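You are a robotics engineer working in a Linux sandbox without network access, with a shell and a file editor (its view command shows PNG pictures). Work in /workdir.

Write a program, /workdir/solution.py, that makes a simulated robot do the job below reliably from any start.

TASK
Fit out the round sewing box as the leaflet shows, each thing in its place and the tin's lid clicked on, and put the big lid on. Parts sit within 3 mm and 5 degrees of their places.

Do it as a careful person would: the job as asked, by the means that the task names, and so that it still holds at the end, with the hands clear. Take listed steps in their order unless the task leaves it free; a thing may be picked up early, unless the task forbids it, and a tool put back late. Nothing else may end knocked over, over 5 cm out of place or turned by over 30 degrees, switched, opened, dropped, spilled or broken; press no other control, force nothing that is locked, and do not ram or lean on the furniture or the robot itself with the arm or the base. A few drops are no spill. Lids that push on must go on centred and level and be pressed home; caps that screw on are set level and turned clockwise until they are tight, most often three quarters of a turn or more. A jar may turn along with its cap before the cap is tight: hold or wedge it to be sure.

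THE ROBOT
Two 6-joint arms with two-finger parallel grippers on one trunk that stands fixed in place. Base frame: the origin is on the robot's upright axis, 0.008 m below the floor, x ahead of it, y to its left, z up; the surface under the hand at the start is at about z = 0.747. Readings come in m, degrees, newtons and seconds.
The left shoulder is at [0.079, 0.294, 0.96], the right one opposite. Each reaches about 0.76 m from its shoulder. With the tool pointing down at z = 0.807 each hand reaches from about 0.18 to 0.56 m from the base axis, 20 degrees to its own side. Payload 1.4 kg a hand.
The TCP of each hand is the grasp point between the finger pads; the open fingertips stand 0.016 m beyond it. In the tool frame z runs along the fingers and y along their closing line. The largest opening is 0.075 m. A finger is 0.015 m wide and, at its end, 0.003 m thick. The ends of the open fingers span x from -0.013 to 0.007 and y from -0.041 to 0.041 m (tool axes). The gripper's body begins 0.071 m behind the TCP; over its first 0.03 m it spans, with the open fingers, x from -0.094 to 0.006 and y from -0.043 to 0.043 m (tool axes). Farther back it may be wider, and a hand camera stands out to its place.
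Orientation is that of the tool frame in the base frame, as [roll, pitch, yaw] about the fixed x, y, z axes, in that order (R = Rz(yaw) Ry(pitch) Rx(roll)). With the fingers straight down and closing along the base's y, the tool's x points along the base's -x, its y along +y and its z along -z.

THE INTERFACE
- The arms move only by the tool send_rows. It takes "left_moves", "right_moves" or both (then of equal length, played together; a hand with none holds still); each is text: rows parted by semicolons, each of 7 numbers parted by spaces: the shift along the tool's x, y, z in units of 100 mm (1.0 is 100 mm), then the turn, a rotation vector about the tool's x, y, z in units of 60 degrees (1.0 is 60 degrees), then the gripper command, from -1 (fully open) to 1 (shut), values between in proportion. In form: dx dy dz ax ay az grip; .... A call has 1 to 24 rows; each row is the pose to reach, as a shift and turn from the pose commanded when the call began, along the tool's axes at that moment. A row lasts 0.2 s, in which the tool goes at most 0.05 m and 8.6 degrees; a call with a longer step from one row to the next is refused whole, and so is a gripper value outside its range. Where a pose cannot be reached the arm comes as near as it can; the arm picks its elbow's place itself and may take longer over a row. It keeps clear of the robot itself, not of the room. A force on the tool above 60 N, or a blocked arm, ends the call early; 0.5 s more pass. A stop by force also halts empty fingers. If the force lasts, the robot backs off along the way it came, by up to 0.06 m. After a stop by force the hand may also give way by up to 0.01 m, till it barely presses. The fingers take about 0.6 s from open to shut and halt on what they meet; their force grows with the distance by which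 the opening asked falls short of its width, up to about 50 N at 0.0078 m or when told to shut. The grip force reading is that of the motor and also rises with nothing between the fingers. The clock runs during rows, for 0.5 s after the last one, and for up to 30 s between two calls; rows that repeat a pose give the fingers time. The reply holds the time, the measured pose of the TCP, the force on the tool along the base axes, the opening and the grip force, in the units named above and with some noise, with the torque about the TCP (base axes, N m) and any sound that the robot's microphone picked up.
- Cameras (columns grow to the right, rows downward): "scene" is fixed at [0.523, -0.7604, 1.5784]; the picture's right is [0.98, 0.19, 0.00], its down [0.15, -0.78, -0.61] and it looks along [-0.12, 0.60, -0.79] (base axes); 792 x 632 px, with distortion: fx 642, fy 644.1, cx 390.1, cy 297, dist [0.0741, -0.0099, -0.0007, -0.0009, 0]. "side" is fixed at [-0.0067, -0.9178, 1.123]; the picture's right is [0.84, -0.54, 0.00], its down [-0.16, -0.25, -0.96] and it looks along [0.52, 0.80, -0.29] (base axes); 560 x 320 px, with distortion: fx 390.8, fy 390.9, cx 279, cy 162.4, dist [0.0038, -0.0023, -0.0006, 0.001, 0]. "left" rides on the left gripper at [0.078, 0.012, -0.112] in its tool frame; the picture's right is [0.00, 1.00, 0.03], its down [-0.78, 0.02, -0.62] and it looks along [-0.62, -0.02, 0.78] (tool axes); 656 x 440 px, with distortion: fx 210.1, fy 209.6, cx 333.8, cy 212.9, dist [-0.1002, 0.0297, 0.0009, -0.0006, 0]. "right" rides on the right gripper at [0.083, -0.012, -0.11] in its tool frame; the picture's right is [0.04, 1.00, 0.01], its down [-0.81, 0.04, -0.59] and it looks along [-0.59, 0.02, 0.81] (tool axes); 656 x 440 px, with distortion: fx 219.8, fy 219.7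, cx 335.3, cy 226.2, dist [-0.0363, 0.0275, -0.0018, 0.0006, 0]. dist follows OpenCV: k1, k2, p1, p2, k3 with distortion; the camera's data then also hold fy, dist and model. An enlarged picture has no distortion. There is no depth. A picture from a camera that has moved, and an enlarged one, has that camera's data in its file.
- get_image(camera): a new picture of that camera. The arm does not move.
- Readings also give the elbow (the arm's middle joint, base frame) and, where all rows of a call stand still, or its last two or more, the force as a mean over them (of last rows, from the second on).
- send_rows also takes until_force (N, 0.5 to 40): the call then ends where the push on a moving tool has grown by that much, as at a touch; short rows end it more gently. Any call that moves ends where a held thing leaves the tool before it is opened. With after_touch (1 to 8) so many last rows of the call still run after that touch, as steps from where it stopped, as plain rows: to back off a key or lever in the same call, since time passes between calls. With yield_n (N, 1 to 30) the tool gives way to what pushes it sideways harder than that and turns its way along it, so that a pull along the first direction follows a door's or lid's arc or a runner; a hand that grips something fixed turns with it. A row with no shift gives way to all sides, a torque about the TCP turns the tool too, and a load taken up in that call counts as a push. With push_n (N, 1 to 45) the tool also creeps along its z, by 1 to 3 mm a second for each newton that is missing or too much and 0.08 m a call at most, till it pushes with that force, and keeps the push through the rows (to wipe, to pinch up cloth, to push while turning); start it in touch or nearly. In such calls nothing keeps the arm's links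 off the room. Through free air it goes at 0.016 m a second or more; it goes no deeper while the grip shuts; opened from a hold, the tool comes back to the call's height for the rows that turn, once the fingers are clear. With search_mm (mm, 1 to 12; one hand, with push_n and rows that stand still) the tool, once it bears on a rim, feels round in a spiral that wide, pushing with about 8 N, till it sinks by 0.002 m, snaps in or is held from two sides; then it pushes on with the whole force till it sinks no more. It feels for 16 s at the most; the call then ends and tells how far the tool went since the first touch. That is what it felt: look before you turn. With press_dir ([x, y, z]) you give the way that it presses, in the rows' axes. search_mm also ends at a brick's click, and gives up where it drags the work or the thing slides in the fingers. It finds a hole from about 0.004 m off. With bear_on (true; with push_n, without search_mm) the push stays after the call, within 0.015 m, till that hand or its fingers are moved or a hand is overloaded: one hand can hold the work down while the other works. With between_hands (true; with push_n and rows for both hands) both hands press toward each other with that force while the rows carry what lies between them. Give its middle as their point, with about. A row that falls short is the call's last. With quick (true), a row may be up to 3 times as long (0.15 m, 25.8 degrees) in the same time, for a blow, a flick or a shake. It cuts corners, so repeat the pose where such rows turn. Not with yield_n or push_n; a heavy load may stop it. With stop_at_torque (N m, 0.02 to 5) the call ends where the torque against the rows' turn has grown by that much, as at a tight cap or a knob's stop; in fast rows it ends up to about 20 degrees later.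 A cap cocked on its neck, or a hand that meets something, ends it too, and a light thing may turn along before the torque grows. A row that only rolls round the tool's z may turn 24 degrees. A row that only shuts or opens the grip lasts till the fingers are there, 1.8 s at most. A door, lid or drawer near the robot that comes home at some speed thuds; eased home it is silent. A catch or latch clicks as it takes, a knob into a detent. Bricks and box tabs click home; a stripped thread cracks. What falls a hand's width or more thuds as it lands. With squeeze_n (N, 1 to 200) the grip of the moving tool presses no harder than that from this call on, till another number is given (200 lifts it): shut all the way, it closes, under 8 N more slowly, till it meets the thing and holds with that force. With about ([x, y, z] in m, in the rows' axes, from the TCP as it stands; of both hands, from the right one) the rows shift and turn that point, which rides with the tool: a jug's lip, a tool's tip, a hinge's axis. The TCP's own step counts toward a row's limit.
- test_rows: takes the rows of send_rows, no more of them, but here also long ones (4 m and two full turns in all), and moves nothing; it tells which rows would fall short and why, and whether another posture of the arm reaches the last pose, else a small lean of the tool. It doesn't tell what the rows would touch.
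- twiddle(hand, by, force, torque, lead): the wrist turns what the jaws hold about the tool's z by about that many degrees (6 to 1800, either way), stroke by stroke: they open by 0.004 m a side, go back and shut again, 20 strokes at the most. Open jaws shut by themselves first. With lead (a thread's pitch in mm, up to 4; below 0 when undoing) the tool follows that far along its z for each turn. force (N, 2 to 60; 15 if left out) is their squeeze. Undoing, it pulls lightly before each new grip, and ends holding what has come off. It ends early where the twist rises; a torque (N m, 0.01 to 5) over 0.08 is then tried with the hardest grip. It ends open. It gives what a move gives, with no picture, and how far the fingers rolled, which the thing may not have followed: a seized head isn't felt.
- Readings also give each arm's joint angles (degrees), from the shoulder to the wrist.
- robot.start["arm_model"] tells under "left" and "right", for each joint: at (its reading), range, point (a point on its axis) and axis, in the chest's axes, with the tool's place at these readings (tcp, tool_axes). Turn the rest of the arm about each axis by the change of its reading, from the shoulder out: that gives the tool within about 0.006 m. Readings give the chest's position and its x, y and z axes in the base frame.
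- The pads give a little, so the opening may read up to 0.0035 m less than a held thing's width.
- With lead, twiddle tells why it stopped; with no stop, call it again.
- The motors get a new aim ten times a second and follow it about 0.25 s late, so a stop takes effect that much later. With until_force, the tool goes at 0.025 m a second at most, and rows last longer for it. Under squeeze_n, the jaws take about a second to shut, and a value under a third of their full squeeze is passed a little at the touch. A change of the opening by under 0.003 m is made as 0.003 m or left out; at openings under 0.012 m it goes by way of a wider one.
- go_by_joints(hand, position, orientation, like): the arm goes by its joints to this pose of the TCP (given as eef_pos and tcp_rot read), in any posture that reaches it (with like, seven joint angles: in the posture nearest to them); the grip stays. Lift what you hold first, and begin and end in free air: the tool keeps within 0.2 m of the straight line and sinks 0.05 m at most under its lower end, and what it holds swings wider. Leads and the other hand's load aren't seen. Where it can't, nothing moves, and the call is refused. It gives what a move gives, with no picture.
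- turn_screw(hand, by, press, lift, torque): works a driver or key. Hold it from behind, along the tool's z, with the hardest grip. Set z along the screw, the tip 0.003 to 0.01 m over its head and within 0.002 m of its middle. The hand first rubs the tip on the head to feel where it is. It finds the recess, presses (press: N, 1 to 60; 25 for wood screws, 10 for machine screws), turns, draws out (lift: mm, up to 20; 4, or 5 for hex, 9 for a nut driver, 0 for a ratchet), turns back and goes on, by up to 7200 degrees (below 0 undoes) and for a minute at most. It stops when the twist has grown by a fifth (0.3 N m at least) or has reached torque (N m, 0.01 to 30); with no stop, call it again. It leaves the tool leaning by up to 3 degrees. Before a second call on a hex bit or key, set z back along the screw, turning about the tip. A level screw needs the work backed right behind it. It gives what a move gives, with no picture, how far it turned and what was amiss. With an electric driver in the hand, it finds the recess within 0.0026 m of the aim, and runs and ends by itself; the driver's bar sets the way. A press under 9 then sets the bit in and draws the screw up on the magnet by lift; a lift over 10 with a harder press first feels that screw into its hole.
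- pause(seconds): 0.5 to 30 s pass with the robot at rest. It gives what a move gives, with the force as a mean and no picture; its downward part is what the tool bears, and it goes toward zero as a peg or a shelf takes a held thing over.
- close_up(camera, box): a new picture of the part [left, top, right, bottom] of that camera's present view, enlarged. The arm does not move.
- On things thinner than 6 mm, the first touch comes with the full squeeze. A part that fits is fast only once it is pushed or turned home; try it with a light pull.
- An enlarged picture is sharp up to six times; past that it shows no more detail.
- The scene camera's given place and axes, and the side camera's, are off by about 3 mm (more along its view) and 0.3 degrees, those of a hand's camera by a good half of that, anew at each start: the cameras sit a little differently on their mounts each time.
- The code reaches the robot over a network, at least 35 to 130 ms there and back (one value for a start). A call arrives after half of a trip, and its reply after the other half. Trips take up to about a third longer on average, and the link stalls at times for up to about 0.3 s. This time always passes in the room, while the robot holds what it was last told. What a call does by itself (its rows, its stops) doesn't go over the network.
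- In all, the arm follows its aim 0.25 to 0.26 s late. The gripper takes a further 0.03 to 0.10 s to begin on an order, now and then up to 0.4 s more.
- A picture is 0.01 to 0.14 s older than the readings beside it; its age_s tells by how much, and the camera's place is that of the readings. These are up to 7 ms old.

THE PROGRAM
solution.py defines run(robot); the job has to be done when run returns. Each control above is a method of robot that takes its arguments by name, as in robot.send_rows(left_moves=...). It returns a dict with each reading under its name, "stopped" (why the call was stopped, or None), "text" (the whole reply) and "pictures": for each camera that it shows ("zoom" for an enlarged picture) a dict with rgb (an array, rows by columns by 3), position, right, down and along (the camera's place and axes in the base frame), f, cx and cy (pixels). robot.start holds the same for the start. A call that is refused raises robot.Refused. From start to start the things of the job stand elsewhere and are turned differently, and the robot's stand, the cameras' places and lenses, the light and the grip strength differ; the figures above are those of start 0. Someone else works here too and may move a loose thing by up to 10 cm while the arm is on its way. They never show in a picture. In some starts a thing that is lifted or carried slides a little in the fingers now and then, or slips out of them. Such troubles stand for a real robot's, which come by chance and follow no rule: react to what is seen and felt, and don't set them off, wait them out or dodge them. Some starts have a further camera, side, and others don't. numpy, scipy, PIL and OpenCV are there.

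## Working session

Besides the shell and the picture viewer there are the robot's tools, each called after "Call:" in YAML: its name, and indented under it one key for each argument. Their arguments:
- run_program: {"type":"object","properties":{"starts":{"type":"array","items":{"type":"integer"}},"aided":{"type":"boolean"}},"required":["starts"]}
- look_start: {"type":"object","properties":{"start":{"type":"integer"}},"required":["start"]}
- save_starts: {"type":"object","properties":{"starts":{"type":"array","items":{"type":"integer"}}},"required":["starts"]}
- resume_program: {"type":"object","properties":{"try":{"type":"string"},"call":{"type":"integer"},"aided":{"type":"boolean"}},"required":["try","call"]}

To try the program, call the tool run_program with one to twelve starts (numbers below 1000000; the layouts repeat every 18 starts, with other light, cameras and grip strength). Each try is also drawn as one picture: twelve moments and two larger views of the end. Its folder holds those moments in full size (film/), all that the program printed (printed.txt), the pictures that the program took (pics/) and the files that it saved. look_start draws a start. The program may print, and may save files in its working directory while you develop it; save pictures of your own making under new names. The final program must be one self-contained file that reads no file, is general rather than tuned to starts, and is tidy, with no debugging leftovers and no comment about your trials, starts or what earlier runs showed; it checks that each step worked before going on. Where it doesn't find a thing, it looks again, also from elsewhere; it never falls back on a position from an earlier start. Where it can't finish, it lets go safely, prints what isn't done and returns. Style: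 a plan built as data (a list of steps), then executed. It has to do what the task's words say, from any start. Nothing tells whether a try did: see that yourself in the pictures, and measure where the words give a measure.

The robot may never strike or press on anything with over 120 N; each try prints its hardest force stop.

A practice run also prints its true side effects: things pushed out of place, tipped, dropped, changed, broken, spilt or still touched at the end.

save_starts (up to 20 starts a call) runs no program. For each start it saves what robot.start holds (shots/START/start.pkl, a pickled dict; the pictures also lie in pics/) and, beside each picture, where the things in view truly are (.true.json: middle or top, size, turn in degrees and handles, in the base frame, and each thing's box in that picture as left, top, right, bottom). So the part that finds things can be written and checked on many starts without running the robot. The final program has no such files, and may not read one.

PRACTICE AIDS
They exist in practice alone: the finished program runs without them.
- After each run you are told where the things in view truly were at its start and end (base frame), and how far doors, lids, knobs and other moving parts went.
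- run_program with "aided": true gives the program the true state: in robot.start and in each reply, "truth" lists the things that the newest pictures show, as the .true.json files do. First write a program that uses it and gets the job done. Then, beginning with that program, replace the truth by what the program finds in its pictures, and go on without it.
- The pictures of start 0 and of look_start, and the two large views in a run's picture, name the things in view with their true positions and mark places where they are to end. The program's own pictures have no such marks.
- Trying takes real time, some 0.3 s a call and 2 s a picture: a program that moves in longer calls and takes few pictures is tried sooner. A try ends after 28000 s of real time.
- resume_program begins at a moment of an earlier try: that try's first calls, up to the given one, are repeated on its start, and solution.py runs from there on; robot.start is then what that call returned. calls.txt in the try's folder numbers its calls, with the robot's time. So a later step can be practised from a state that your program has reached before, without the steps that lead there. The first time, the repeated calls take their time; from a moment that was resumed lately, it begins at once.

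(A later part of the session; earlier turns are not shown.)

Call:
run_program:
  starts: [0,1,2,3,4,5,6,7]
  aided: true

```text
start 0: the program ran to its end; ended at 236 s after 137 calls; force stops 0; side effects: sb under was dropped, not set down; picture: runs/020_start0/film.png
truly, at the start (base frame, m): cream divider middle [0.386, 0.34, 0.777], turned -176.0 degrees; teal divider middle [0.405, 0.282, 0.778], turned -160.0 degrees; red cotton reel middle [0.291, 0.186, 0.777], turned -157.0 degrees; orange cotton reel middle [0.331, 0.077, 0.777], turned 163.0 degrees; yellow cotton reel middle [0.443, 0.233, 0.777], turned 156.0 degrees; purple cotton reel middle [0.27, 0.036, 0.777], turned -100.0 degrees; blue cotton reel middle [0.347, 0.198, 0.777], turned 4.0 degrees; green cotton reel middle [0.467, 0.067, 0.777], turned -111.0 degrees; thimble middle [0.302, 0.112, 0.77], turned 111.0 degrees; thimble middle [0.397, 0.112, 0.77], turned -28.0 degrees; pincushion middle [0.503, 0.227, 0.777], turned -107.0 degrees; button tin middle [0.481, 0.163, 0.773], turned 133.0 degrees; sewing box lid middle [0.351, -0.378, 0.779], turned 50.0 degrees; button tin lid middle [0.544, 0.058, 0.765], turned 1.0 degrees; round sewing box middle [0.391, -0.071, 0.785], turned -86.0 degrees; sewing project board middle [0.416, -0.07, 0.759], turned -86.0 degrees
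truly, at the end (base frame, m): cream divider middle [0.385, 0.34, 0.769], turned -176.0 degrees; teal divider middle [0.391, -0.071, 0.783], turned -176.0 degrees; red cotton reel middle [0.291, 0.186, 0.777], turned -157.0 degrees; orange cotton reel middle [0.331, 0.077, 0.777], turned 163.0 degrees; yellow cotton reel middle [0.443, 0.233, 0.777], turned 156.0 degrees; purple cotton reel middle [0.27, 0.036, 0.777], turned -100.0 degrees; blue cotton reel middle [0.347, 0.198, 0.777], turned 4.0 degrees; green cotton reel middle [0.467, 0.067, 0.777], turned -111.0 degrees; thimble middle [0.302, 0.112, 0.77], turned 111.0 degrees; thimble middle [0.397, 0.112, 0.77], turned -28.0 degrees; pincushion middle [0.503, 0.227, 0.777], turned -107.0 degrees; button tin middle [0.481, 0.163, 0.773], turned 133.0 degrees; sewing box lid middle [0.351, -0.378, 0.779], turned 50.0 degrees; button tin lid middle [0.544, 0.058, 0.765], turned 1.0 degrees
calls 137 pics 71 sim 236 real 432 cpu 95

start 1: the program ran to its end; ended at 379 s after 344 calls; force stops 0; side effects: none; picture: runs/020_start1/film.png
truly, at the start (base frame, m): cream divider middle [0.482, 0.169, 0.777], turned -2.0 degrees; teal divider middle [0.484, 0.214, 0.777], turned -2.0 degrees; red cotton reel middle [0.415, 0.049, 0.777], turned -69.0 degrees; orange cotton reel middle [0.357, 0.107, 0.777], turned -58.0 degrees; yellow cotton reel middle [0.464, 0.101, 0.777], turned 125.0 degrees; green cotton reel middle [0.409, 0.116, 0.777], turned 153.0 degrees; blue cotton reel middle [0.367, -0.028, 0.777], turned -110.0 degrees; purple cotton reel middle [0.597, -0.154, 0.777], turned -132.0 degrees; thimble middle [0.465, -0.012, 0.77], turned -16.0 degrees; thimble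 middle [0.341, 0.02, 0.77], turned -29.0 degrees; pincushion middle [0.532, 0.119, 0.777], turned -77.0 degrees; button tin middle [0.534, -0.016, 0.773], turned 44.0 degrees; sewing box lid middle [0.338, -0.466, 0.779], turned 169.0 degrees; button tin lid middle [0.586, -0.051, 0.764], turned 56.0 degrees; round sewing box middle [0.444, -0.175, 0.785], turned -92.0 degrees; sewing project board middle [0.469, -0.176, 0.759], turned -92.0 degrees
truly, at the end (base frame, m): cream divider middle [0.482, -0.17, 0.783], turned 83.0 degrees; teal divider middle [0.458, -0.167, 0.808], turned -6.0 degrees; red cotton reel middle [0.415, 0.049, 0.777], turned -69.0 degrees; orange cotton reel middle [0.357, 0.107, 0.777], turned -58.0 degrees; yellow cotton reel middle [0.463, 0.102, 0.777], turned 125.0 degrees; green cotton reel middle [0.409, 0.113, 0.777], turned 151.0 degrees; blue cotton reel middle [0.367, -0.028, 0.777], turned -110.0 degrees; purple cotton reel middle [0.604, -0.152, 0.777], turned -132.0 degrees; thimble middle [0.465, -0.012, 0.77], turned -16.0 degrees; thimble middle [0.341, 0.02, 0.77], turned -29.0 degrees; pincushion middle [0.532, 0.114, 0.777], turned -79.0 degrees; button tin middle [0.535, -0.016, 0.773], turned 44.0 degrees; sewing box lid middle [0.338, -0.466, 0.779], turned 169.0 degrees; button tin lid middle [0.586, -0.051, 0.764], turned 56.0 degrees
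calls 344 pics 199 sim 379 real 911 cpu 113

start 2: the program ran to its end; ended at 286 s after 239 calls; force stops 0; side effects: none; picture: runs/020_start2/film.png
truly, at the start (base frame, m): cream divider middle [0.443, 0.279, 0.767], turned -162.0 degrees; teal divider middle [0.452, 0.328, 0.767], turned -174.0 degrees; red cotton reel middle [0.482, 0.222, 0.767], turned -124.0 degrees; orange cotton reel middle [0.492, 0.113, 0.767], turned -86.0 degrees; yellow cotton reel middle [0.362, 0.052, 0.767], turned 148.0 degrees; purple cotton reel middle [0.365, 0.207, 0.767], turned 1.0 degrees; blue cotton reel middle [0.403, 0.188, 0.767], turned -90.0 degrees; green cotton reel middle [0.343, 0.118, 0.767], turned 21.0 degrees; thimble middle [0.442, 0.09, 0.76], turned -171.0 degrees; thimble middle [0.598, -0.073, 0.76], turned -84.0 degrees; pincushion middle [0.569, 0.249, 0.767], turned 7.0 degrees; button tin middle [0.58, 0.127, 0.763], turned 177.0 degrees; sewing box lid middle [0.544, -0.341, 0.769], turned -84.0 degrees; button tin lid middle [0.612, 0.046, 0.755], turned 168.0 degrees; round sewing box middle [0.466, -0.063, 0.775], turned -84.0 degrees; sewing project board middle [0.49, -0.06, 0.749], turned -84.0 degrees
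truly, at the end (base frame, m): cream divider middle [0.466, -0.062, 0.773], turned -84.0 degrees; teal divider middle [0.466, -0.062, 0.773], turned -174.0 degrees; red cotton reel middle [0.482, 0.22, 0.767], turned -124.0 degrees; orange cotton reel middle [0.492, 0.113, 0.767], turned -86.0 degrees; yellow cotton reel middle [0.362, 0.052, 0.767], turned 148.0 degrees; purple cotton reel middle [0.367, 0.201, 0.767], turned 2.0 degrees; blue cotton reel middle [0.403, 0.188, 0.767], turned -90.0 degrees; green cotton reel middle [0.343, 0.118, 0.767], turned 21.0 degrees; thimble middle [0.442, 0.09, 0.76], turned -171.0 degrees; thimble middle [0.598, -0.073, 0.76], turned -84.0 degrees; pincushion middle [0.569, 0.249, 0.767], turned 7.0 degrees; button tin middle [0.58, 0.127, 0.763], turned 177.0 degrees; sewing box lid middle [0.544, -0.341, 0.769], turned -84.0 degrees; button tin lid middle [0.612, 0.046, 0.755], turned 168.0 degrees
calls 239 pics 120 sim 286 real 460 cpu 57

start 3: the program ran to its end; ended at 379 s after 293 calls; force stops 0; side effects: none; picture: runs/020_start3/film.png
truly, at the start (base frame, m): cream divider middle [0.565, 0.197, 0.773], turned 174.0 degrees; teal divider middle [0.561, 0.171, 0.773], turned 174.0 degrees; red cotton reel middle [0.493, 0.075, 0.773], turned -131.0 degrees; orange cotton reel middle [0.55, 0.118, 0.773], turned -93.0 degrees; yellow cotton reel middle [0.453, -0.024, 0.773], turned -94.0 degrees; purple cotton reel middle [0.494, 0.129, 0.773], turned 159.0 degrees; blue cotton reel middle [0.416, 0.118, 0.773], turned 95.0 degrees; green cotton reel middle [0.553, 0.022, 0.773], turned -83.0 degrees; thimble middle [0.413, 0.04, 0.766], turned 150.0 degrees; thimble middle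 [0.505, -0.03, 0.766], turned -48.0 degrees; pincushion middle [0.605, 0.111, 0.773], turned -42.0 degrees; button tin middle [0.661, 0.054, 0.769], turned -178.0 degrees; sewing box lid middle [0.412, -0.446, 0.775], turned 82.0 degrees; button tin lid middle [0.655, -0.052, 0.76], turned -20.0 degrees; round sewing box middle [0.5, -0.169, 0.781], turned -96.0 degrees; sewing project board middle [0.525, -0.172, 0.755], turned -96.0 degrees
truly, at the end (base frame, m): cream divider middle [0.5, -0.169, 0.779], turned 84.0 degrees; teal divider middle [0.501, -0.169, 0.779], turned -6.0 degrees; red cotton reel middle [0.493, 0.075, 0.773], turned -131.0 degrees; orange cotton reel middle [0.55, 0.118, 0.773], turned -93.0 degrees; yellow cotton reel middle [0.453, -0.024, 0.773], turned -94.0 degrees; purple cotton reel middle [0.494, 0.129, 0.773], turned 159.0 degrees; blue cotton reel middle [0.416, 0.118, 0.773], turned 95.0 degrees; green cotton reel middle [0.555, 0.031, 0.773], turned -78.0 degrees; thimble middle [0.413, 0.042, 0.766], turned 150.0 degrees; thimble middle [0.505, -0.03, 0.766], turned -48.0 degrees; pincushion middle [0.606, 0.111, 0.773], turned -42.0 degrees; button tin middle [0.661, 0.054, 0.769], turned -178.0 degrees; sewing box lid middle [0.412, -0.446, 0.775], turned 82.0 degrees; button tin lid middle [0.655, -0.052, 0.76], turned -20.0 degrees
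calls 293 pics 145 sim 379 real 645 cpu 79

start 4: the program ran to its end; ended at 300 s after 173 calls; force stops 0; side effects: none; picture: runs/020_start4/film.png
truly, at the start (base frame, m): cream divider middle [0.442, 0.24, 0.77], turned 5.0 degrees; teal divider middle [0.438, 0.284, 0.771], turned 5.0 degrees; red cotton reel middle [0.444, 0.189, 0.77], turned 130.0 degrees; orange cotton reel middle [0.467, 0.03, 0.77], turned 62.0 degrees; yellow cotton reel middle [0.332, 0.153, 0.77], turned -94.0 degrees; green cotton reel middle [0.383, 0.143, 0.77], turned -174.0 degrees; blue cotton reel middle [0.474, 0.126, 0.77], turned 79.0 degrees; purple cotton reel middle [0.402, 0.038, 0.77], turned -35.0 degrees; thimble middle [0.493, 0.054, 0.763], turned 44.0 degrees; thimble middle [0.593, -0.186, 0.763], turned -133.0 degrees; pincushion middle [0.524, 0.192, 0.77], turned -180.0 degrees; button tin middle [0.525, 0.103, 0.766], turned 88.0 degrees; sewing box lid middle [0.415, -0.386, 0.772], turned 140.0 degrees; button tin lid middle [0.571, 0.023, 0.758], turned -47.0 degrees; round sewing box middle [0.449, -0.106, 0.778], turned -85.0 degrees; sewing project board middle [0.474, -0.104, 0.752], turned -85.0 degrees
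truly, at the end (base frame, m): cream divider middle [0.492, 0.156, 0.754], turned -9.0 degrees; teal divider middle [0.449, -0.106, 0.777], turned -175.0 degrees; red cotton reel middle [0.445, 0.194, 0.77], turned 132.0 degrees; orange cotton reel middle [0.467, 0.03, 0.77], turned 62.0 degrees; yellow cotton reel middle [0.332, 0.153, 0.77], turned -94.0 degrees; green cotton reel middle [0.382, 0.142, 0.77], turned -173.0 degrees; blue cotton reel middle [0.474, 0.126, 0.77], turned 79.0 degrees; purple cotton reel middle [0.402, 0.038, 0.77], turned -35.0 degrees; thimble middle [0.493, 0.054, 0.763], turned 44.0 degrees; thimble middle [0.593, -0.186, 0.763], turned -133.0 degrees; pincushion middle [0.524, 0.192, 0.77], turned -180.0 degrees; button tin middle [0.524, 0.103, 0.766], turned 88.0 degrees; sewing box lid middle [0.415, -0.386, 0.772], turned 140.0 degrees; button tin lid middle [0.571, 0.023, 0.758], turned -47.0 degrees
calls 173 pics 83 sim 300 real 484 cpu 93

start 5: the program ran to its end; ended at 257 s after 232 calls; force stops 0; side effects: none; picture: runs/020_start5/film.png
truly, at the start (base frame, m): cream divider middle [0.415, 0.237, 0.775], turned 174.0 degrees; teal divider middle [0.41, 0.193, 0.775], turned 174.0 degrees; red cotton reel middle [0.336, 0.132, 0.775], turned -53.0 degrees; orange cotton reel middle [0.358, 0.055, 0.775], turned -132.0 degrees; yellow cotton reel middle [0.316, 0.005, 0.775], turned 40.0 degrees; purple cotton reel middle [0.388, 0.013, 0.775], turned 19.0 degrees; blue cotton reel middle [0.4, 0.153, 0.775], turned 126.0 degrees; green cotton reel middle [0.291, 0.145, 0.775], turned 55.0 degrees; thimble middle [0.293, 0.09, 0.768], turned 146.0 degrees; thimble middle [0.408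, 0.046, 0.768], turned 84.0 degrees; pincushion middle [0.477, 0.123, 0.775], turned 35.0 degrees; button tin middle [0.482, 0.049, 0.771], turned -44.0 degrees; sewing box lid middle [0.241, -0.421, 0.777], turned 152.0 degrees; button tin lid middle [0.497, -0.074, 0.762], turned -164.0 degrees; round sewing box middle [0.35, -0.148, 0.783], turned -96.0 degrees; sewing project board middle [0.375, -0.151, 0.757], turned -96.0 degrees
truly, at the end (base frame, m): cream divider middle [0.35, -0.148, 0.781], turned 84.0 degrees; teal divider middle [0.35, -0.148, 0.781], turned 174.0 degrees; red cotton reel middle [0.336, 0.132, 0.775], turned -53.0 degrees; orange cotton reel middle [0.358, 0.055, 0.775], turned -132.0 degrees; yellow cotton reel middle [0.316, 0.005, 0.775], turned 40.0 degrees; purple cotton reel middle [0.388, 0.013, 0.775], turned 19.0 degrees; blue cotton reel middle [0.4, 0.153, 0.775], turned 126.0 degrees; green cotton reel middle [0.291, 0.145, 0.775], turned 55.0 degrees; thimble middle [0.293, 0.09, 0.768], turned 146.0 degrees; thimble middle [0.408, 0.046, 0.768], turned 84.0 degrees; pincushion middle [0.477, 0.123, 0.775], turned 35.0 degrees; button tin middle [0.482, 0.049, 0.771], turned -44.0 degrees; sewing box lid middle [0.241, -0.421, 0.777], turned 152.0 degrees; button tin lid middle [0.497, -0.074, 0.762], turned -164.0 degrees
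calls 232 pics 128 sim 257 real 436 cpu 50

start 6: the program ran to its end; ended at 297 s after 256 calls; force stops 0; side effects: none; picture: runs/020_start6/film.png
truly, at the start (base frame, m): cream divider middle [0.495, 0.334, 0.775], turned 2.0 degrees; teal divider middle [0.491, 0.394, 0.775], turned 1.0 degrees; red cotton reel middle [0.387, 0.294, 0.775], turned -147.0 degrees; orange cotton reel middle [0.404, 0.181, 0.775], turned -61.0 degrees; yellow cotton reel middle [0.526, 0.304, 0.775], turned -43.0 degrees; purple cotton reel middle [0.422, 0.265, 0.775], turned 170.0 degrees; blue cotton reel middle [0.445, 0.228, 0.775], turned -139.0 degrees; green cotton reel middle [0.494, 0.186, 0.775], turned -98.0 degrees; thimble middle [0.366, 0.195, 0.768], turned -91.0 degrees; thimble middle [0.544, 0.146, 0.768], turned -23.0 degrees; pincushion middle [0.59, 0.283, 0.775], turned -122.0 degrees; button tin middle [0.583, 0.213, 0.771], turned -170.0 degrees; sewing box lid middle [0.55, -0.279, 0.777], turned -174.0 degrees; button tin lid middle [0.633, 0.117, 0.762], turned -164.0 degrees; round sewing box middle [0.481, -0.012, 0.783], turned -88.0 degrees; sewing project board middle [0.506, -0.011, 0.757], turned -88.0 degrees
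truly, at the end (base frame, m): cream divider middle [0.481, -0.012, 0.781], turned -88.0 degrees; teal divider middle [0.481, -0.012, 0.781], turned 2.0 degrees; red cotton reel middle [0.387, 0.294, 0.775], turned -147.0 degrees; orange cotton reel middle [0.404, 0.181, 0.775], turned -61.0 degrees; yellow cotton reel middle [0.526, 0.302, 0.775], turned -42.0 degrees; purple cotton reel middle [0.422, 0.265, 0.775], turned 170.0 degrees; blue cotton reel middle [0.445, 0.228, 0.775], turned -139.0 degrees; green cotton reel middle [0.494, 0.186, 0.775], turned -98.0 degrees; thimble middle [0.366, 0.195, 0.768], turned -91.0 degrees; thimble middle [0.544, 0.146, 0.768], turned -23.0 degrees; pincushion middle [0.59, 0.283, 0.775], turned -122.0 degrees; button tin middle [0.583, 0.213, 0.771], turned -170.0 degrees; sewing box lid middle [0.55, -0.279, 0.777], turned -174.0 degrees; button tin lid middle [0.633, 0.117, 0.762], turned -164.0 degrees
calls 256 pics 131 sim 297 real 498 cpu 56

start 7: the program ran to its end; ended at 470 s after 208 calls; force stops 0; side effects: none; picture: runs/020_start7/film.png
truly, at the start (base frame, m): cream divider middle [0.505, 0.348, 0.761], turned 2.0 degrees; teal divider middle [0.504, 0.393, 0.761], turned 2.0 degrees; red cotton reel middle [0.527, 0.278, 0.761], turned -114.0 degrees; orange cotton reel middle [0.429, 0.287, 0.761], turned -46.0 degrees; yellow cotton reel middle [0.474, 0.317, 0.761], turned -15.0 degrees; green cotton reel middle [0.647, 0.046, 0.761], turned 104.0 degrees; blue cotton reel middle [0.51, 0.148, 0.761], turned 15.0 degrees; purple cotton reel middle [0.421, 0.205, 0.761], turned -46.0 degrees; thimble middle [0.558, 0.187, 0.754], turned -144.0 degrees; thimble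 middle [0.366, 0.234, 0.754], turned -154.0 degrees; pincushion middle [0.587, 0.298, 0.761], turned -39.0 degrees; button tin middle [0.592, 0.224, 0.757], turned -134.0 degrees; sewing box lid middle [0.521, -0.259, 0.763], turned 23.0 degrees; button tin lid middle [0.627, 0.109, 0.748], turned 156.0 degrees; round sewing box middle [0.49, 0.002, 0.769], turned -88.0 degrees; sewing project board middle [0.515, 0.003, 0.743], turned -88.0 degrees
truly, at the end (base frame, m): cream divider middle [0.549, 0.288, 0.763], turned -66.0 degrees; teal divider middle [0.491, 0.002, 0.767], turned 2.0 degrees; red cotton reel middle [0.522, 0.275, 0.761], turned -114.0 degrees; orange cotton reel middle [0.429, 0.287, 0.761], turned -46.0 degrees; yellow cotton reel middle [0.475, 0.317, 0.761], turned -15.0 degrees; green cotton reel middle [0.647, 0.046, 0.761], turned 104.0 degrees; blue cotton reel middle [0.51, 0.148, 0.761], turned 15.0 degrees; purple cotton reel middle [0.421, 0.205, 0.761], turned -46.0 degrees; thimble middle [0.558, 0.187, 0.754], turned -144.0 degrees; thimble middle [0.366, 0.234, 0.754], turned -154.0 degrees; pincushion middle [0.59, 0.299, 0.761], turned -38.0 degrees; button tin middle [0.592, 0.224, 0.757], turned -134.0 degrees; sewing box lid middle [0.521, -0.259, 0.763], turned 23.0 degrees; button tin lid middle [0.627, 0.109, 0.748], turned 156.0 degrees
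calls 208 pics 110 sim 470 real 1025 cpu 534
```

```bash
cd /workdir; cat sm.sh ev.sh tr.sh; for s in 0 1 2 3 4 5 6 7; do echo "== $s"; grep -E "PRINT|hand_over" runs/020_start$s/trace.txt | cut -c1-170; done
```

```text
#!/bin/bash
# sm.sh RUN : events of each try
for d in /workdir/runs/$(printf %03d $1)_start*; do echo "== ${d##*/}"; grep -E "PRINT|TEXT${2:+|$2}" $d/trace.txt | grep -v "heard: snap\|fitted out" | sed -E 's/ lean\[[^]]*\]//g; s/ yaw[-0-9.]*//g; s/ t[0-9]+ / /' | cut -c1-${W:-150}; done
#!/bin/bash
# ev.sh RUN_START : compact events
d=$(printf "/workdir/runs/%03d_start%s" ${1%_*} ${1#*_}); echo "== $1"
grep -E "PRINT|TEXT|SPOT|PLAN" $d/trace.txt | grep -v "heard: \|fitted out\|slipped out\|PRINT OK" | sed -E 's/ yaw[-0-9.]*//g; s/ t[0-9]+ / /; s/ lean\[-?0.0 -?0.0\]//g; s/([0-9])\.[0-9]([] ])/\1\2/g; s/PRINT //; s/ lean/ /g; s/[a-z0-9 '"'"']+ (onto|into|across) [a-z ]+: / !/' | awk '{k=$2 $3 $NF} !(k==p && $NF=="None"){print} {p=k}' | awk -v a=${2:-0} -v b=${3:-9999} '{c=substr($1,2)+0} c>=a&&c<=b' | cut -c1-${W:-110}
#!/bin/bash
# tr.sh RUN_START from to [grep -v pattern]
d=$(printf "/workdir/runs/%03d_start%s" ${1%_*} ${1#*_})
awk -v a=$2 -v b=$3 '{c=substr($1,2)+0} c>=a&&c<=b' $d/trace.txt | grep -v " spot \| review ${4:+\|$4}" | sed -E 's/ t[0-9]+ / /; s/m:watch [a-z ]+ /W /; s/o:measure BOX/B/; s/settle<line_up/sl/; s/ g[0-9]+ q3=[0-9]+//; s/lower<[a-z_]+/lo/; s/ (M|lag|load|tilt|corr) / /g; s/ lean/ /' | cut -c1-${W:-130}
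== 0
c43 t75 PRINT DROP cream divider u=0.03 [47.1 350.0 90.1] lean[-0.3 -0.1] yaw-14.8
c45 t78 PRINT cream divider into its guides: the cream divider slipped out of the fingers
c50 t85 PRINT cream divider into its guides: what looks like the cream divider can't be taken
c52 t85 PRINT cream divider into its guides: what looks like the cream divider can't be taken
c54 t85 PRINT IMPASSE neither hand can take the cream divider to its place TRUE[17 411 0] tilt 65
c69 t161 PRINT DROP teal divider u=0.01 [54.2 295.6 89.7] lean[-0.3 -0.0] yaw13.5
c71 t164 PRINT teal divider across it: the teal divider slipped out of the fingers
c132 t220 PRINT OK teal divider across it
c132 t220 PRINT The box is fitted out and closed.
== 1
c45 t78 PRINT DROP cream divider u=0.16 [49.0 242.4 93.4] lean[-0.6 0.3] yaw-27.2
c47 t81 PRINT cream divider into its guides: the cream divider slipped out of the fingers
c117 t172 PRINT OK cream divider into its guides
c133 t196 PRINT DROP teal divider u=0.22 [58.4 239.6 90.4] lean[0.3 -0.1] yaw-0.2
c135 t199 PRINT teal divider across it: the teal divider slipped out of the fingers
c338 t357 PRINT teal divider across it: the teal divider doesn't go down
c339 t365 PRINT IMPASSE teal divider across it didn't succeed TRUE[-30 3 51] tilt 6
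c344 t379 PRINT The box is fitted out and closed.
== 2
c45 t76 PRINT DROP cream divider u=0.21 [41.9 225.6 90.2] lean[-0.3 0.2] yaw-23.4
c47 t79 PRINT cream divider into its guides: the cream divider slipped out of the fingers
c66 t116 M l lift<hand_over lag [0.1 -1.4 -2.1] F [0 0 -2] w35.0 g50 q3=82 load [11.1 340.6 97.5] lean[11.8 -56.0] yaw11.7 
c67 t120 M l travel<hand_over lag [-0.9 0.3 -0.6] F [-0 0 1] w35.0 g50 q3=138 load [-29.5 65.0 129.4] lean[17.3 -17.2] yaw45.2 
c85 t136 M l open<hand_over lag [-0.8 -0.1 -0.5] F [0 1 -2] w47.3 g0 q3=138 tip [-9.0 65.5 143.8] 
c86 t139 M l hand_over<move_toward lag [0.9 -1.1 1.4] F [2 -3 -2] w47.3 g0 q3=147 tip [-40.4 96.3 166.2] 
c146 t186 PRINT OK cream divider into its guides
c162 t208 PRINT DROP teal divider u=0.01 [48.8 332.4 91.5] lean[-0.0 0.1] yaw-0.7
c164 t211 PRINT teal divider across it: the teal divider slipped out of the fingers
c234 t270 PRINT OK teal divider across it
c234 t270 PRINT The box is fitted out and closed.
== 3
c87 t118 PRINT DROP cream divider u=0.18 [5.7 121.8 88.0] lean[1.8 1.2] yaw27.4
c89 t121 PRINT cream divider into its guides: the cream divider slipped out of the fingers
c112 t165 M l lift<hand_over lag [-1.9 0.5 -2.2] F [3 -3 -0] w34.8 g42 q3=72 load [-5.4 156.2 87.1] lean[-0.9 57.3] yaw-179.1 
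c113 t170 M l travel<hand_over lag [-0.7 1.0 -0.8] F [0 1 2] w34.8 g41 q3=138 load [-80.1 164.1 129.3] lean[21.3 -12.7] yaw58.3 
c131 t187 M l open<hand_over lag [-0.1 1.4 -0.9] F [-2 1 1] w46.8 g0 q3=138 tip [-69.7 170.0 145.3] 
c132 t189 M l hand_over<move_toward lag [1.2 0.2 0.8] F [2 -2 -2] w46.8 g0 q3=145 tip [-89.9 211.0 165.5] 
c179 t229 PRINT OK cream divider into its guides
c195 t250 PRINT DROP teal divider u=0.01 [38.3 287.3 91.2] lean[0.2 0.1] yaw-0.1
c197 t254 PRINT teal divider across it: the teal divider slipped out of the fingers
c221 t299 M l lift<hand_over lag [0.4 0.5 0.0] F [-4 0 -1] w34.8 g42 q3=44 load [24.4 350.9 97.3] lean[1.6 57.3] yaw178.5 
c222 t304 M l travel<hand_over lag [-0.8 1.2 -2.6] F [1 -2 -1] w34.8 g42 q3=140 load [-80.3 164.6 127.5] lean[21.4 -13.1] yaw58.0 
c241 t322 M l open<hand_over lag [-0.3 1.0 -1.1] F [-0 -0 1] w46.8 g0 q3=140 tip [-64.1 173.4 143.3] 
c242 t324 M l hand_over<move_toward lag [1.0 -0.4 1.0] F [1 -2 -2] w46.8 g0 q3=149 tip [-98.4 201.3 165.5] 
c289 t365 PRINT OK teal divider across it
c289 t365 PRINT The box is fitted out and closed.
== 4
c43 t75 PRINT DROP cream divider u=0.22 [50.4 209.1 89.7] lean[-0.3 -0.1] yaw-37.3
c45 t79 PRINT cream divider into its guides: the cream divider slipped out of the fingers
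c50 t87 PRINT cream divider into its guides: what looks like the cream divider can't be taken
c52 t87 PRINT cream divider into its guides: what looks like the cream divider can't be taken
c58 t148 PRINT cream divider into its guides: no longer where it was: cream divider
c60 t152 PRINT IMPASSE neither hand can take the cream divider to its place TRUE[68 258 0] tilt 90
c78 t179 PRINT DROP teal divider u=0.25 [64.7 255.2 89.9] lean[0.1 -0.4] yaw-0.9
c80 t182 PRINT teal divider across it: the teal divider slipped out of the fingers
c99 t212 M l lift<hand_over lag [0.2 -0.8 -2.9] F [-0 -1 -2] w35.1 g42 q3=72 load [46.7 348.2 88.4] lean[-0.5 57.3] yaw-179.5 
c100 t217 M l travel<hand_over lag [-0.3 1.7 -0.5] F [1 -0 1] w35.1 g41 q3=136 load [-4.4 106.1 129.5] lean[18.0 -16.7] yaw46.7 
c121 t238 M l open<hand_over lag [0.3 1.5 0.1] F [0 0 1] w47.1 g0 q3=136 tip [-0.9 87.9 141.3] 
c122 t240 M l hand_over<move_toward lag [0.3 -0.7 1.3] F [0 -0 1] w47.1 g0 q3=146 tip [-33.4 118.1 164.1] 
c169 t286 PRINT OK teal divider across it
c169 t286 PRINT The box is fitted out and closed.
== 5
c59 t86 PRINT DROP cream divider u=0.05 [47.9 331.9 91.5] lean[-0.6 -0.3] yaw-14.9
c61 t89 PRINT cream divider into its guides: the cream divider slipped out of the fingers
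c144 t158 PRINT OK cream divider into its guides
c159 t178 PRINT DROP teal divider u=0.13 [48.5 260.3 90.9] lean[-0.1 0.3] yaw-0.2
c161 t182 PRINT teal divider across it: the teal divider slipped out of the fingers
c170 t196 PRINT teal divider across it: no longer where it was: teal divider
c227 t241 PRINT OK teal divider across it
c227 t241 PRINT The box is fitted out and closed.
== 6
c49 t81 PRINT DROP cream divider u=0.08 [45.1 264.6 91.7] lean[0.0 0.1] yaw-22.3
c51 t84 PRINT cream divider into its guides: the cream divider slipped out of the fingers
c134 t159 PRINT OK cream divider into its guides
c149 t180 PRINT DROP teal divider u=0.18 [59.3 290.1 90.6] lean[0.1 -0.0] yaw-1.1
c151 t184 PRINT teal divider across it: the teal divider slipped out of the fingers
c169 t210 M l lift<hand_over lag [0.8 -0.5 -2.2] F [-1 0 -2] w35.1 g42 q3=82 load [33.1 377.5 90.2] lean[-1.8 -57.3] yaw-1.8 
c170 t214 M l travel<hand_over lag [0.3 -0.9 -1.6] F [0 -0 2] w35.1 g42 q3=141 load [-44.7 21.5 128.4] lean[18.7 -15.9] yaw49.5 
c188 t230 M l open<hand_over lag [0.5 -0.8 -0.6] F [0 -0 1] w47.0 g0 q3=141 tip [-44.9 2.4 143.7] 
c189 t232 M l hand_over<move_toward lag [0.2 -1.9 0.3] F [1 -2 -1] w47.0 g0 q3=150 tip [-83.4 23.8 165.3] 
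c251 t282 PRINT OK teal divider across it
c251 t282 PRINT The box is fitted out and closed.
== 7
c47 t78 PRINT DROP cream divider u=0.24 [47.6 217.0 88.5] lean[-0.6 0.3] yaw-34.3
c49 t82 PRINT cream divider into its guides: the cream divider slipped out of the fingers
c62 t155 PRINT cream divider into its guides: no longer where it was: tin
c98 t298 PRINT cream divider into its guides: the fingers didn't get hold of the cream divider
c103 t306 PRINT cream divider into its guides: what looks like the cream divider can't be taken
c105 t306 PRINT IMPASSE neither hand can take the cream divider to its place TRUE[67 286 -1] tilt 95
c109 t364 PRINT teal divider across it: no longer where it was: thimble
c129 t389 PRINT DROP teal divider u=0.02 [44.5 326.2 89.8] lean[-0.3 0.3] yaw-0.4
c131 t392 PRINT teal divider across it: the teal divider slipped out of the fingers
c203 t454 PRINT OK teal divider across it
c203 t454 PRINT The box is fitted out and closed.
```

```bash
cd /workdir; cat dev/hook.py
```

```text
# ======== development hook (not part of the final program)
import pickle,sys,time,traceback
_LOG=[];_FITS=[];_ST={'pic':0,'truth':[],'t':0,'call':0}
def _say(*a): _LOG.append('c%d t%.0f '%(_ST['call'],_ST['t'])+' '.join(str(x) for x in a))
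def _r(v,n=1): return '['+' '.join('%.*f'%(n,x) for x in np.ravel(v))+']'
_SHN={id(v):k for k,v in list(globals().items()) if isinstance(v,Shape)}
def _tag(name):
    f=globals()[name]
    def g(w): s=f(w);s.tag=(name,w);return s
    globals()[name]=g
_tag('gripper_shape');_tag('finger_edges');_tag('camera_shape')
def _sn(s): return _SHN.get(id(s)) or getattr(s,'tag',('link',s.height))
def _rel(F,B=None):
    b=_ST['bench'].box
    if B is None and b is None: return _r(F[:3,3],3)
    L=inverse(b.frame if B is None else B)@F
    return _r(L[:3,3]/MM)+' lean'+_r(L[:2,2]/DEG)+' yaw%.1f'%(yaw_of(L)/DEG)
_TN={'big lid':'sewing box lid','tin':'button tin','tin lid':'button tin lid'}
def _true(name,F):
    T=_ST['truth'];b=[t for t in T if t['name'].startswith('round')]
    if b: _ST['tb']=upright([*b[0]['centre'][:2],b[0]['foot_top_z'][0]],yaw_of(_ST['bench'].box.frame) if _ST['bench'].box else 0)
    c=[t for t in T if t['name']==_TN.get(name,name.replace(' reel',' cotton reel'))]
    if not c or 'tb' not in _ST: return ''
    t=min(c,key=lambda t:norm(F[:3,3]-t['centre']))
    return 'TRUE'+_r(apply(inverse(_ST['tb']),[*t['centre'][:2],t['foot_top_z'][0]])/MM,0)+' tilt %s'%t['tilt']
_View_init=View.__init__
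def _vi(self,picture,*a,**k):
    _View_init(self,picture,*a,**k);self.meta={q:v for q,v in picture.items() if q!='rgb'}
View.__init__=_vi
_fit=fit
def fit(views,body,others,twists,pivot=None,searching=True):
    f=_fit(views,body,others,twists,pivot,searching);fr=sys._getframe(1);who=fr.f_code.co_name
    if who=='<genexpr>': who='find_'
    if who in('refit','orient','perch'): who={'r':'m'}.get(who[0],who[0])+':'+fr.f_back.f_code.co_name
    who={'candidates':'spot','p:candidates':'spot P','confirm':'review','p:confirm':'review P'}.get(who,who)
    name=getattr(body,'name',None) or str(_sn(body.shape))
    if not who.startswith('find_'):
        if body.shape is BOX: txt='corr '+_r(twist_between(pose(pivot if pivot is not None else (0,0,0)),body.frame@inverse(f.frame)@pose(pivot if pivot is not None else (0,0,0)))/np.repeat([MM,DEG],3))
        else: txt=_rel(f.frame)+' d'+_r((f.frame[:3,3]-body.frame[:3,3])/MM)+' '+_true(name,f.frame)
        _say('F%d'%len(_FITS),who,name,'%.2f/%d'%(f.score,f.seen),txt)
        _FITS.append(dict(who=who,name=name,views=[(v.meta,v.frame.copy(),v.cast) for v in views],shape=_sn(body.shape),guess=body.frame,frame=f.frame,score=f.score,
            others=[(_sn(o.shape),o.frame.astype('f')) for o in others],twists=twists,pivot=pivot,searching=searching))
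    return f
class _Spy:
    def __init__(s,r): s.r=r;s.start=r.start;s.Refused=r.Refused
    def __getattr__(s,n):
        def call(**k):
            r=getattr(s.r,n)(**k);_ST['call']+=1;_ST['t']=r.get('time',_ST['t'])
            if r.get('truth'): _ST['truth']=r['truth']
            for p in r.get('pictures',{}).values():
                _ST['pic']+=1;p['id']=_ST['pic'];p['cam']=k.get('camera');_PICS[p['id']]=cv2.imencode('.jpg',p['rgb'],[1,94,cv2.IMWRITE_JPEG_SAMPLING_FACTOR,cv2.IMWRITE_JPEG_SAMPLING_FACTOR_444])[1]
            if n=='send_rows':
                _ST['reply']=r;x=[l for l in r['text'].split('\n') if not l.startswith(('time','left_','right_','chest','left joints','right joints'))]
                if x: _say('TEXT',x,{q:v for q,v in r.items() if 'sound' in q})
            return r
        return call
_PICS={}
_play=Hand.play
def _pl(self,commands,**o):
    r=_play(self,commands,**o);R=_ST['reply'];f=sys._getframe(1);n=[]
    while len(n)<2:
        if f.f_code.co_name not in('follow','glide'): n.append(f.f_code.co_name)
        f=f.f_back
    _say('M',self.side[0],'<'.join(n),'lag',_r(twist_between(commands[-1],self.reading)[:3]/MM),'F',_r(R[self.side+'_ft_force'],0),'w%.1f'%(self.width/MM),'g%.0f'%R[self.side+'_grip_force'],'q3=%.0f'%(self.angles[2]/DEG),
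         'load '+_rel(self.load.frame) if self.load else 'tip '+_rel(self.frame@pose([0,0,.0165])).split(' lean')[0],o or '')
    return r
Hand.play=_pl
_next=next_move
def next_move(b,t,s,*a,**k):
    m=_next(b,t,s,*a,**k);_say('PLAN',t.name,m.hand.side,'cost %.1f'%m.cost,'tilt %.0f'%np.degrees(np.arccos(min(1,-m.grasp[2,2]))),'from',_rel(t.frame),'to',_rel(m.target),m.gate);return m
_spot=Bench.spot
def _sp(self,views,thing,wary):
    t=time.process_time();_spot(self,views,thing,wary)
    if thing.last_seen is not None or thing.frame is None: _say('SPOT',thing.name,len(views),'%.1fs'%(time.process_time()-t),None if thing.frame is None else _rel(thing.frame)+' '+_true(thing.name,thing.frame))
Bench.spot=_sp
_Bi=Bench.__init__
def _bi(self,r): _ST['bench']=self;_Bi(self,r)
Bench.__init__=_bi
_print=print
def print(*a): _say('PRINT',*a);_print(*a)
_mp=make_plan
def make_plan(b,order):
    _say('ORDER',order,[(t.name,_rel(t.frame).split(' lean')[0]) for t in b.things if t.frame is not None]);return _EDIT(_mp(b,order))
_run=run
def run(robot):
    t0=time.time()
    try: _run(_Spy(robot))
    except Exception: print(traceback.format_exc()[-900:])
    _print('calls %d pics %d sim %.0f real %.0f cpu %.0f'%(_ST['call'],_ST['pic'],_ST['t'],time.time()-t0,time.process_time()))
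    open('trace.txt','w').write('\n'.join(_LOG)+'\n');pickle.dump(_FITS,open('fits.pkl','wb'))
    ids=sorted(_PICS)
    for i in range(0,len(ids),60): pickle.dump({j:_PICS[j] for j in ids[i:i+60]},open('jpg%02d.pkl'%(i//60),'wb'))
```

```bash
cd /workdir; ./ev.sh 20_1 130 400; W=150 ./tr.sh 20_1 133 200 | grep -v " B \|follow_box\|o:watch" | head -70
```

```text
== 20_1
c133 DROP teal divider u=0.22 [58 239 90] [0 -0]
c141 SPOT teal divider 1 7.2s None
c145 SPOT teal divider 4 11.7s [55 334 18] [4 -23] TRUE[46 319 0] tilt 27
c145 PLAN teal divider right cost 0 tilt 30 from [55 334 18] [4 -23] to [0 0 6] 46
c339 IMPASSE teal divider across it didn't succeed TRUE[-30 3 51] tilt 6
c133 PRINT DROP teal divider u=0.22 [58.4 239.6 90.4] [0.3 -0.1] yaw-0.2
c134 l travel<carry [-0.5 -1.3 0.2] F [-1 2 0] w13.0 [58.4 239.6 90.4] [0.3 -0.0] yaw-0.2 
c135 l shut<travel [-0.8 -0.7 -0.3] F [-0 -0 0] w0.0 [58.1 240.3 89.8] [0.3 0.1] yaw-0.0 {'squeeze_n': 20}
c135 PRINT teal divider across it: the teal divider slipped out of the fingers
c136 l let_go<free_hand [-0.3 0.5 -4.4] F [0 -1 -2] w0.0 tip [10.7 240.4 133.3] 
c137 l let_go<free_hand [-1.1 0.8 -2.2] F [2 -2 1] w0.0 tip [9.5 241.2 131.1] 
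c139 l travel<park [-0.3 3.1 -0.1] F [1 1 0] w0.0 tip [-393.8 783.7 185.1] 
c141 SPOT teal divider 1 7.2s None
c145 SPOT teal divider 4 11.7s [55.5 334.9 18.2] [4.7 -23.7] yaw2.7 TRUE[46 319 0] 27
c145 PLAN teal divider right cost 0.9 30 from [55.5 334.9 18.2] [4.7 -23.7] yaw2.7 to [0.0 0.0 6.0] lean[0.0 0.0] yaw0.0 46
c147 r travel<pick [-1.0 -2.8 3.3] F [1 1 0] w14.1 tip [27.6 305.1 89.8] 
c149 F489 o:review BOX 0.00/0 [0.0 -0.0 -0.0 0.0 0.0 0.0]
c151 r settle<pick [-0.3 -0.9 1.4] F [3 2 0] w14.1 tip [32.6 301.1 65.2] 
c152 F515 sight teal divider 0.59/81 [69.7 327.3 16.1] [-0.1 -29.0] yaw3.1 d[10.0 -0.5 -1.4] TRUE[46 319 0] 27
c153 r settle<pick [-1.0 -2.4 0.1] F [3 3 -0] w14.1 tip [41.0 299.1 56.3] 
c154 r settle<pick [-0.1 -1.0 1.4] F [-2 -3 -1] w14.1 tip [42.4 301.9 57.6] 
c155 r settle<pick [-0.6 -0.6 0.8] F [-1 -2 2] w14.1 tip [40.9 315.0 35.3] 
c156 F516 sight teal divider 0.54/90 [69.5 326.8 14.1] [-5.6 -28.8] yaw-0.8 d[-0.2 -0.5 -2.0] TRUE[46 319 0] 27
c157 r settle<pick [0.9 0.5 0.7] F [4 4 0] w14.1 tip [40.5 319.8 27.7] 
c158 r settle<pick [0.9 1.7 1.0] F [3 3 -1] w14.1 tip [39.8 320.0 27.7] 
c159 r settle<pick [0.7 1.8 1.0] F [2 2 0] w14.1 tip [39.1 319.0 27.3] 
c160 r settle<pick [1.7 1.3 1.0] F [2 3 0] w14.1 tip [40.2 318.0 27.1] 
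c161 r shut<pick [1.3 1.6 0.8] F [2 2 0] w3.2 tip [39.8 318.4 27.0] {'squeeze_n': 45}
c162 F517 sight teal divider 0.58/48 [69.0 326.3 12.7] [-6.2 -34.0] yaw-2.0 d[-0.6 -0.4 -1.4] TRUE[47 319 0] 30
c163 r lift<carry [0.8 -0.5 -4.3] F [0 -1 -2] w3.0 [68.3 324.3 96.3] [-5.7 -33.6] yaw-1.9 
c164 r travel<carry [-1.4 2.0 -1.1] F [1 2 -0] w3.0 [-1.5 2.1 88.8] [0.1 -0.5] yaw-0.3 
c165 l travel<look_on [0.4 1.4 0.4] F [-2 -0 -0] w0.0 tip [-74.1 465.4 177.7] 
c167 F518 o:carry BOX 0.75/666 [-0.2 0.1 0.0 0.0 0.0 0.0]
c171 F521 W 0.43/268 [-2.3 1.1 87.0] [1.2 -0.4] yaw-1.0 d[-0.8 -0.9 -0.5] TRUE[-24 4 65] 10
c171 F522 W 0.42/267 [-2.0 1.9 88.1] [0.1 -0.5] yaw-0.6 d[-0.4 -0.2 0.6] TRUE[-24 4 65] 10
c171 F523 W 0.44/273 [-0.8 1.0 83.4] [4.4 -0.8] yaw-1.1 d[0.7 -1.0 -4.1] TRUE[-24 4 65] 10
c171 F524 W 0.56/287 [-3.2 1.1 76.9] [8.6 -0.8] yaw-1.1 d[-1.6 -0.9 -10.6] TRUE[-24 4 65] 10
c171 F525 W 0.47/257 [6.2 9.3 81.7] [5.6 -6.5] yaw-0.5 d[8.1 7.0 -5.8] TRUE[-24 4 65] 10
c171 F526 W 0.51/281 [4.3 1.2 75.0] [6.4 5.9] yaw1.5 d[5.9 -1.1 -12.5] TRUE[-24 4 65] 10
c171 F527 W 0.46/301 [-7.2 -2.2 77.1] [8.8 2.1] yaw-1.3 d[-5.7 -4.0 -10.4] TRUE[-24 4 65] 10
c172 r sl [-0.8 1.0 -0.8] F [2 2 -0] w3.0 [-1.3 1.1 55.7] [0.7 -0.3] yaw-0.2 
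c173 r sl [-2.1 0.6 -2.0] F [-1 0 -1] w3.0 [-2.0 -0.2 55.1] [0.4 0.0] yaw-0.3 
c174 r sl [-1.7 0.3 -2.3] F [0 1 -1] w3.0 [-0.3 -0.1 56.1] [-0.2 0.0] yaw0.1 
c178 F530 W 0.58/277 [1.7 -0.3 56.3] [-0.3 0.2] yaw0.7 d[0.7 1.6 0.3] TRUE[-24 1 55] 6
c178 F531 W 0.56/271 [0.7 -0.2 56.4] [-0.4 0.2] yaw0.8 d[-0.3 1.8 0.4] TRUE[-24 1 55] 6
c178 F532 W 0.57/285 [4.8 -0.7 55.7] [0.1 0.2] yaw0.4 d[3.8 1.1 -0.3] TRUE[-24 1 55] 6
c178 F533 W 0.58/289 [-0.5 -0.3 56.3] [-0.3 0.2] yaw0.7 d[-1.4 1.7 0.3] TRUE[-24 1 55] 6
c178 F534 W 0.39/262 [0.5 -1.5 47.6] [10.3 -0.3] yaw-0.1 d[-0.5 0.5 -8.4] TRUE[-24 1 55] 6
c178 F535 W 0.47/318 [0.5 -8.2 47.0] [3.7 6.2] yaw-2.4 d[-0.8 -6.2 -9.0] TRUE[-24 1 55] 6
c178 F536 W 0.46/307 [-0.5 -5.7 54.8] [0.3 3.0] yaw-0.7 d[-1.7 -3.7 -1.2] TRUE[-24 1 55] 6
c179 r sl [-0.1 0.6 -0.9] F [0 -1 -3] w3.0 [1.4 0.3 57.5] [-0.3 -0.1] yaw0.3 
c180 r sl [0.3 0.6 -0.9] F [3 1 -0] w3.0 [1.2 0.3 57.4] [-0.3 -0.1] yaw0.3 
c181 r sl [-0.1 0.2 -1.1] F [0 1 -1] w3.0 [0.1 -0.2 56.9] [-0.0 -0.0] yaw0.2 
c185 F539 W 0.59/286 [0.1 -0.6 57.0] [-0.1 0.3] yaw0.3 d[-0.2 -0.3 0.2] TRUE[-25 1 56] 6
c185 F540 W 0.50/290 [-0.6 -0.7 56.1] [-1.0 0.2] yaw0.3 d[-0.9 -0.4 -0.7] TRUE[-25 1 56] 6
c185 F541 W 0.60/278 [2.0 -0.6 57.0] [-0.1 0.2] yaw0.3 d[1.7 -0.4 0.2] TRUE[-25 1 56] 6
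c185 F542 W 0.60/278 [2.0 -0.5 57.0] [-0.1 0.3] yaw0.4 d[1.7 -0.3 0.3] TRUE[-25 1 56] 6
c185 F543 W 0.49/293 [0.2 7.0 48.3] [8.5 -4.9] yaw1.1 d[0.2 7.2 -8.5] TRUE[-25 1 56] 6
c185 F544 W 0.48/304 [0.5 -5.7 51.0] [4.5 6.0] yaw-3.2 d[-0.0 -5.5 -5.8] TRUE[-25 1 56] 6
c185 F545 W 0.47/304 [-3.3 -3.5 56.2] [0.3 0.5] yaw-1.2 d[-3.7 -3.1 -0.5] TRUE[-25 1 56] 6
c186 r sl [-0.2 -0.0 -1.1] F [0 -0 -3] w3.0 [0.1 -0.6 57.0] [-0.1 0.3] yaw0.3 
c187 r sl [0.3 -0.9 -1.2] F [-1 -0 -1] w3.0 [0.6 -1.2 56.9] [-0.1 0.2] yaw0.1 
c188 r sl [0.4 -0.2 -1.1] F [1 0 -2] w3.0 [0.4 0.1 57.1] [-0.1 0.1] yaw0.1 
c192 F548 W 0.57/284 [0.2 -0.3 57.1] [-0.1 0.0] yaw0.0 d[-0.2 0.2 -0.2] TRUE[-25 2 56] 6
c192 F549 W 0.57/291 [-2.3 -0.2 57.1] [-0.3 -0.0] yaw0.1 d[-2.6 0.3 -0.1] TRUE[-25 2 56] 6
c192 F550 W 0.59/282 [5.2 -0.3 57.1] [-0.1 -0.0] yaw0.0 d[4.9 0.0 -0.1] TRUE[-25 2 56] 6
c192 F551 W 0.58/291 [-3.1 -0.3 57.1] [-0.1 -0.1] yaw-0.0 d[-3.4 0.3 -0.1] TRUE[-25 2 56] 6
c192 F552 W 0.38/265 [-6.2 2.0 46.8] [12.3 -4.6] yaw0.4 d[-6.4 2.7 -10.5] TRUE[-25 2 56] 6
c192 F553 W 0.45/313 [-0.3 -7.6 48.7] [4.6 5.7] yaw-3.6 d[-0.9 -7.1 -8.6] TRUE[-25 2 56] 6
c192 F554 W 0.47/303 [-6.1 -3.0 56.1] [0.6 0.5] yaw-1.9 d[-6.5 -2.3 -1.1] TRUE[-25 2 56] 6
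c193 r lo [-1.8 -1.3 0.3] F [0 -0 1] w3.0 [-1.8 -1.1 52.4] [-0.0 0.0] yaw0.0 
c194 r lo [-0.9 -1.4 2.4] F [-2 -1 9] w3.0 [-0.5 -1.0 49.6] [-0.1 0.3] yaw0.0 
c198 F557 W 0.58/274 [-1.1 -0.6 49.6] [1.4 0.3] yaw-0.0 d[-0.8 -0.3 -0.9] TRUE[-26 1 49] 6
c198 F558 W 0.47/281 [-2.2 -0.5 48.0] [-0.5 0.4] yaw0.1 d[-2.0 -0.1 -2.5] TRUE[-26 1 49] 6
c198 F559 W 0.56/281 [3.4 -0.6 49.5] [1.3 0.3] yaw0.0 d[3.6 -0.4 -0.9] TRUE[-26 1 49] 6
```

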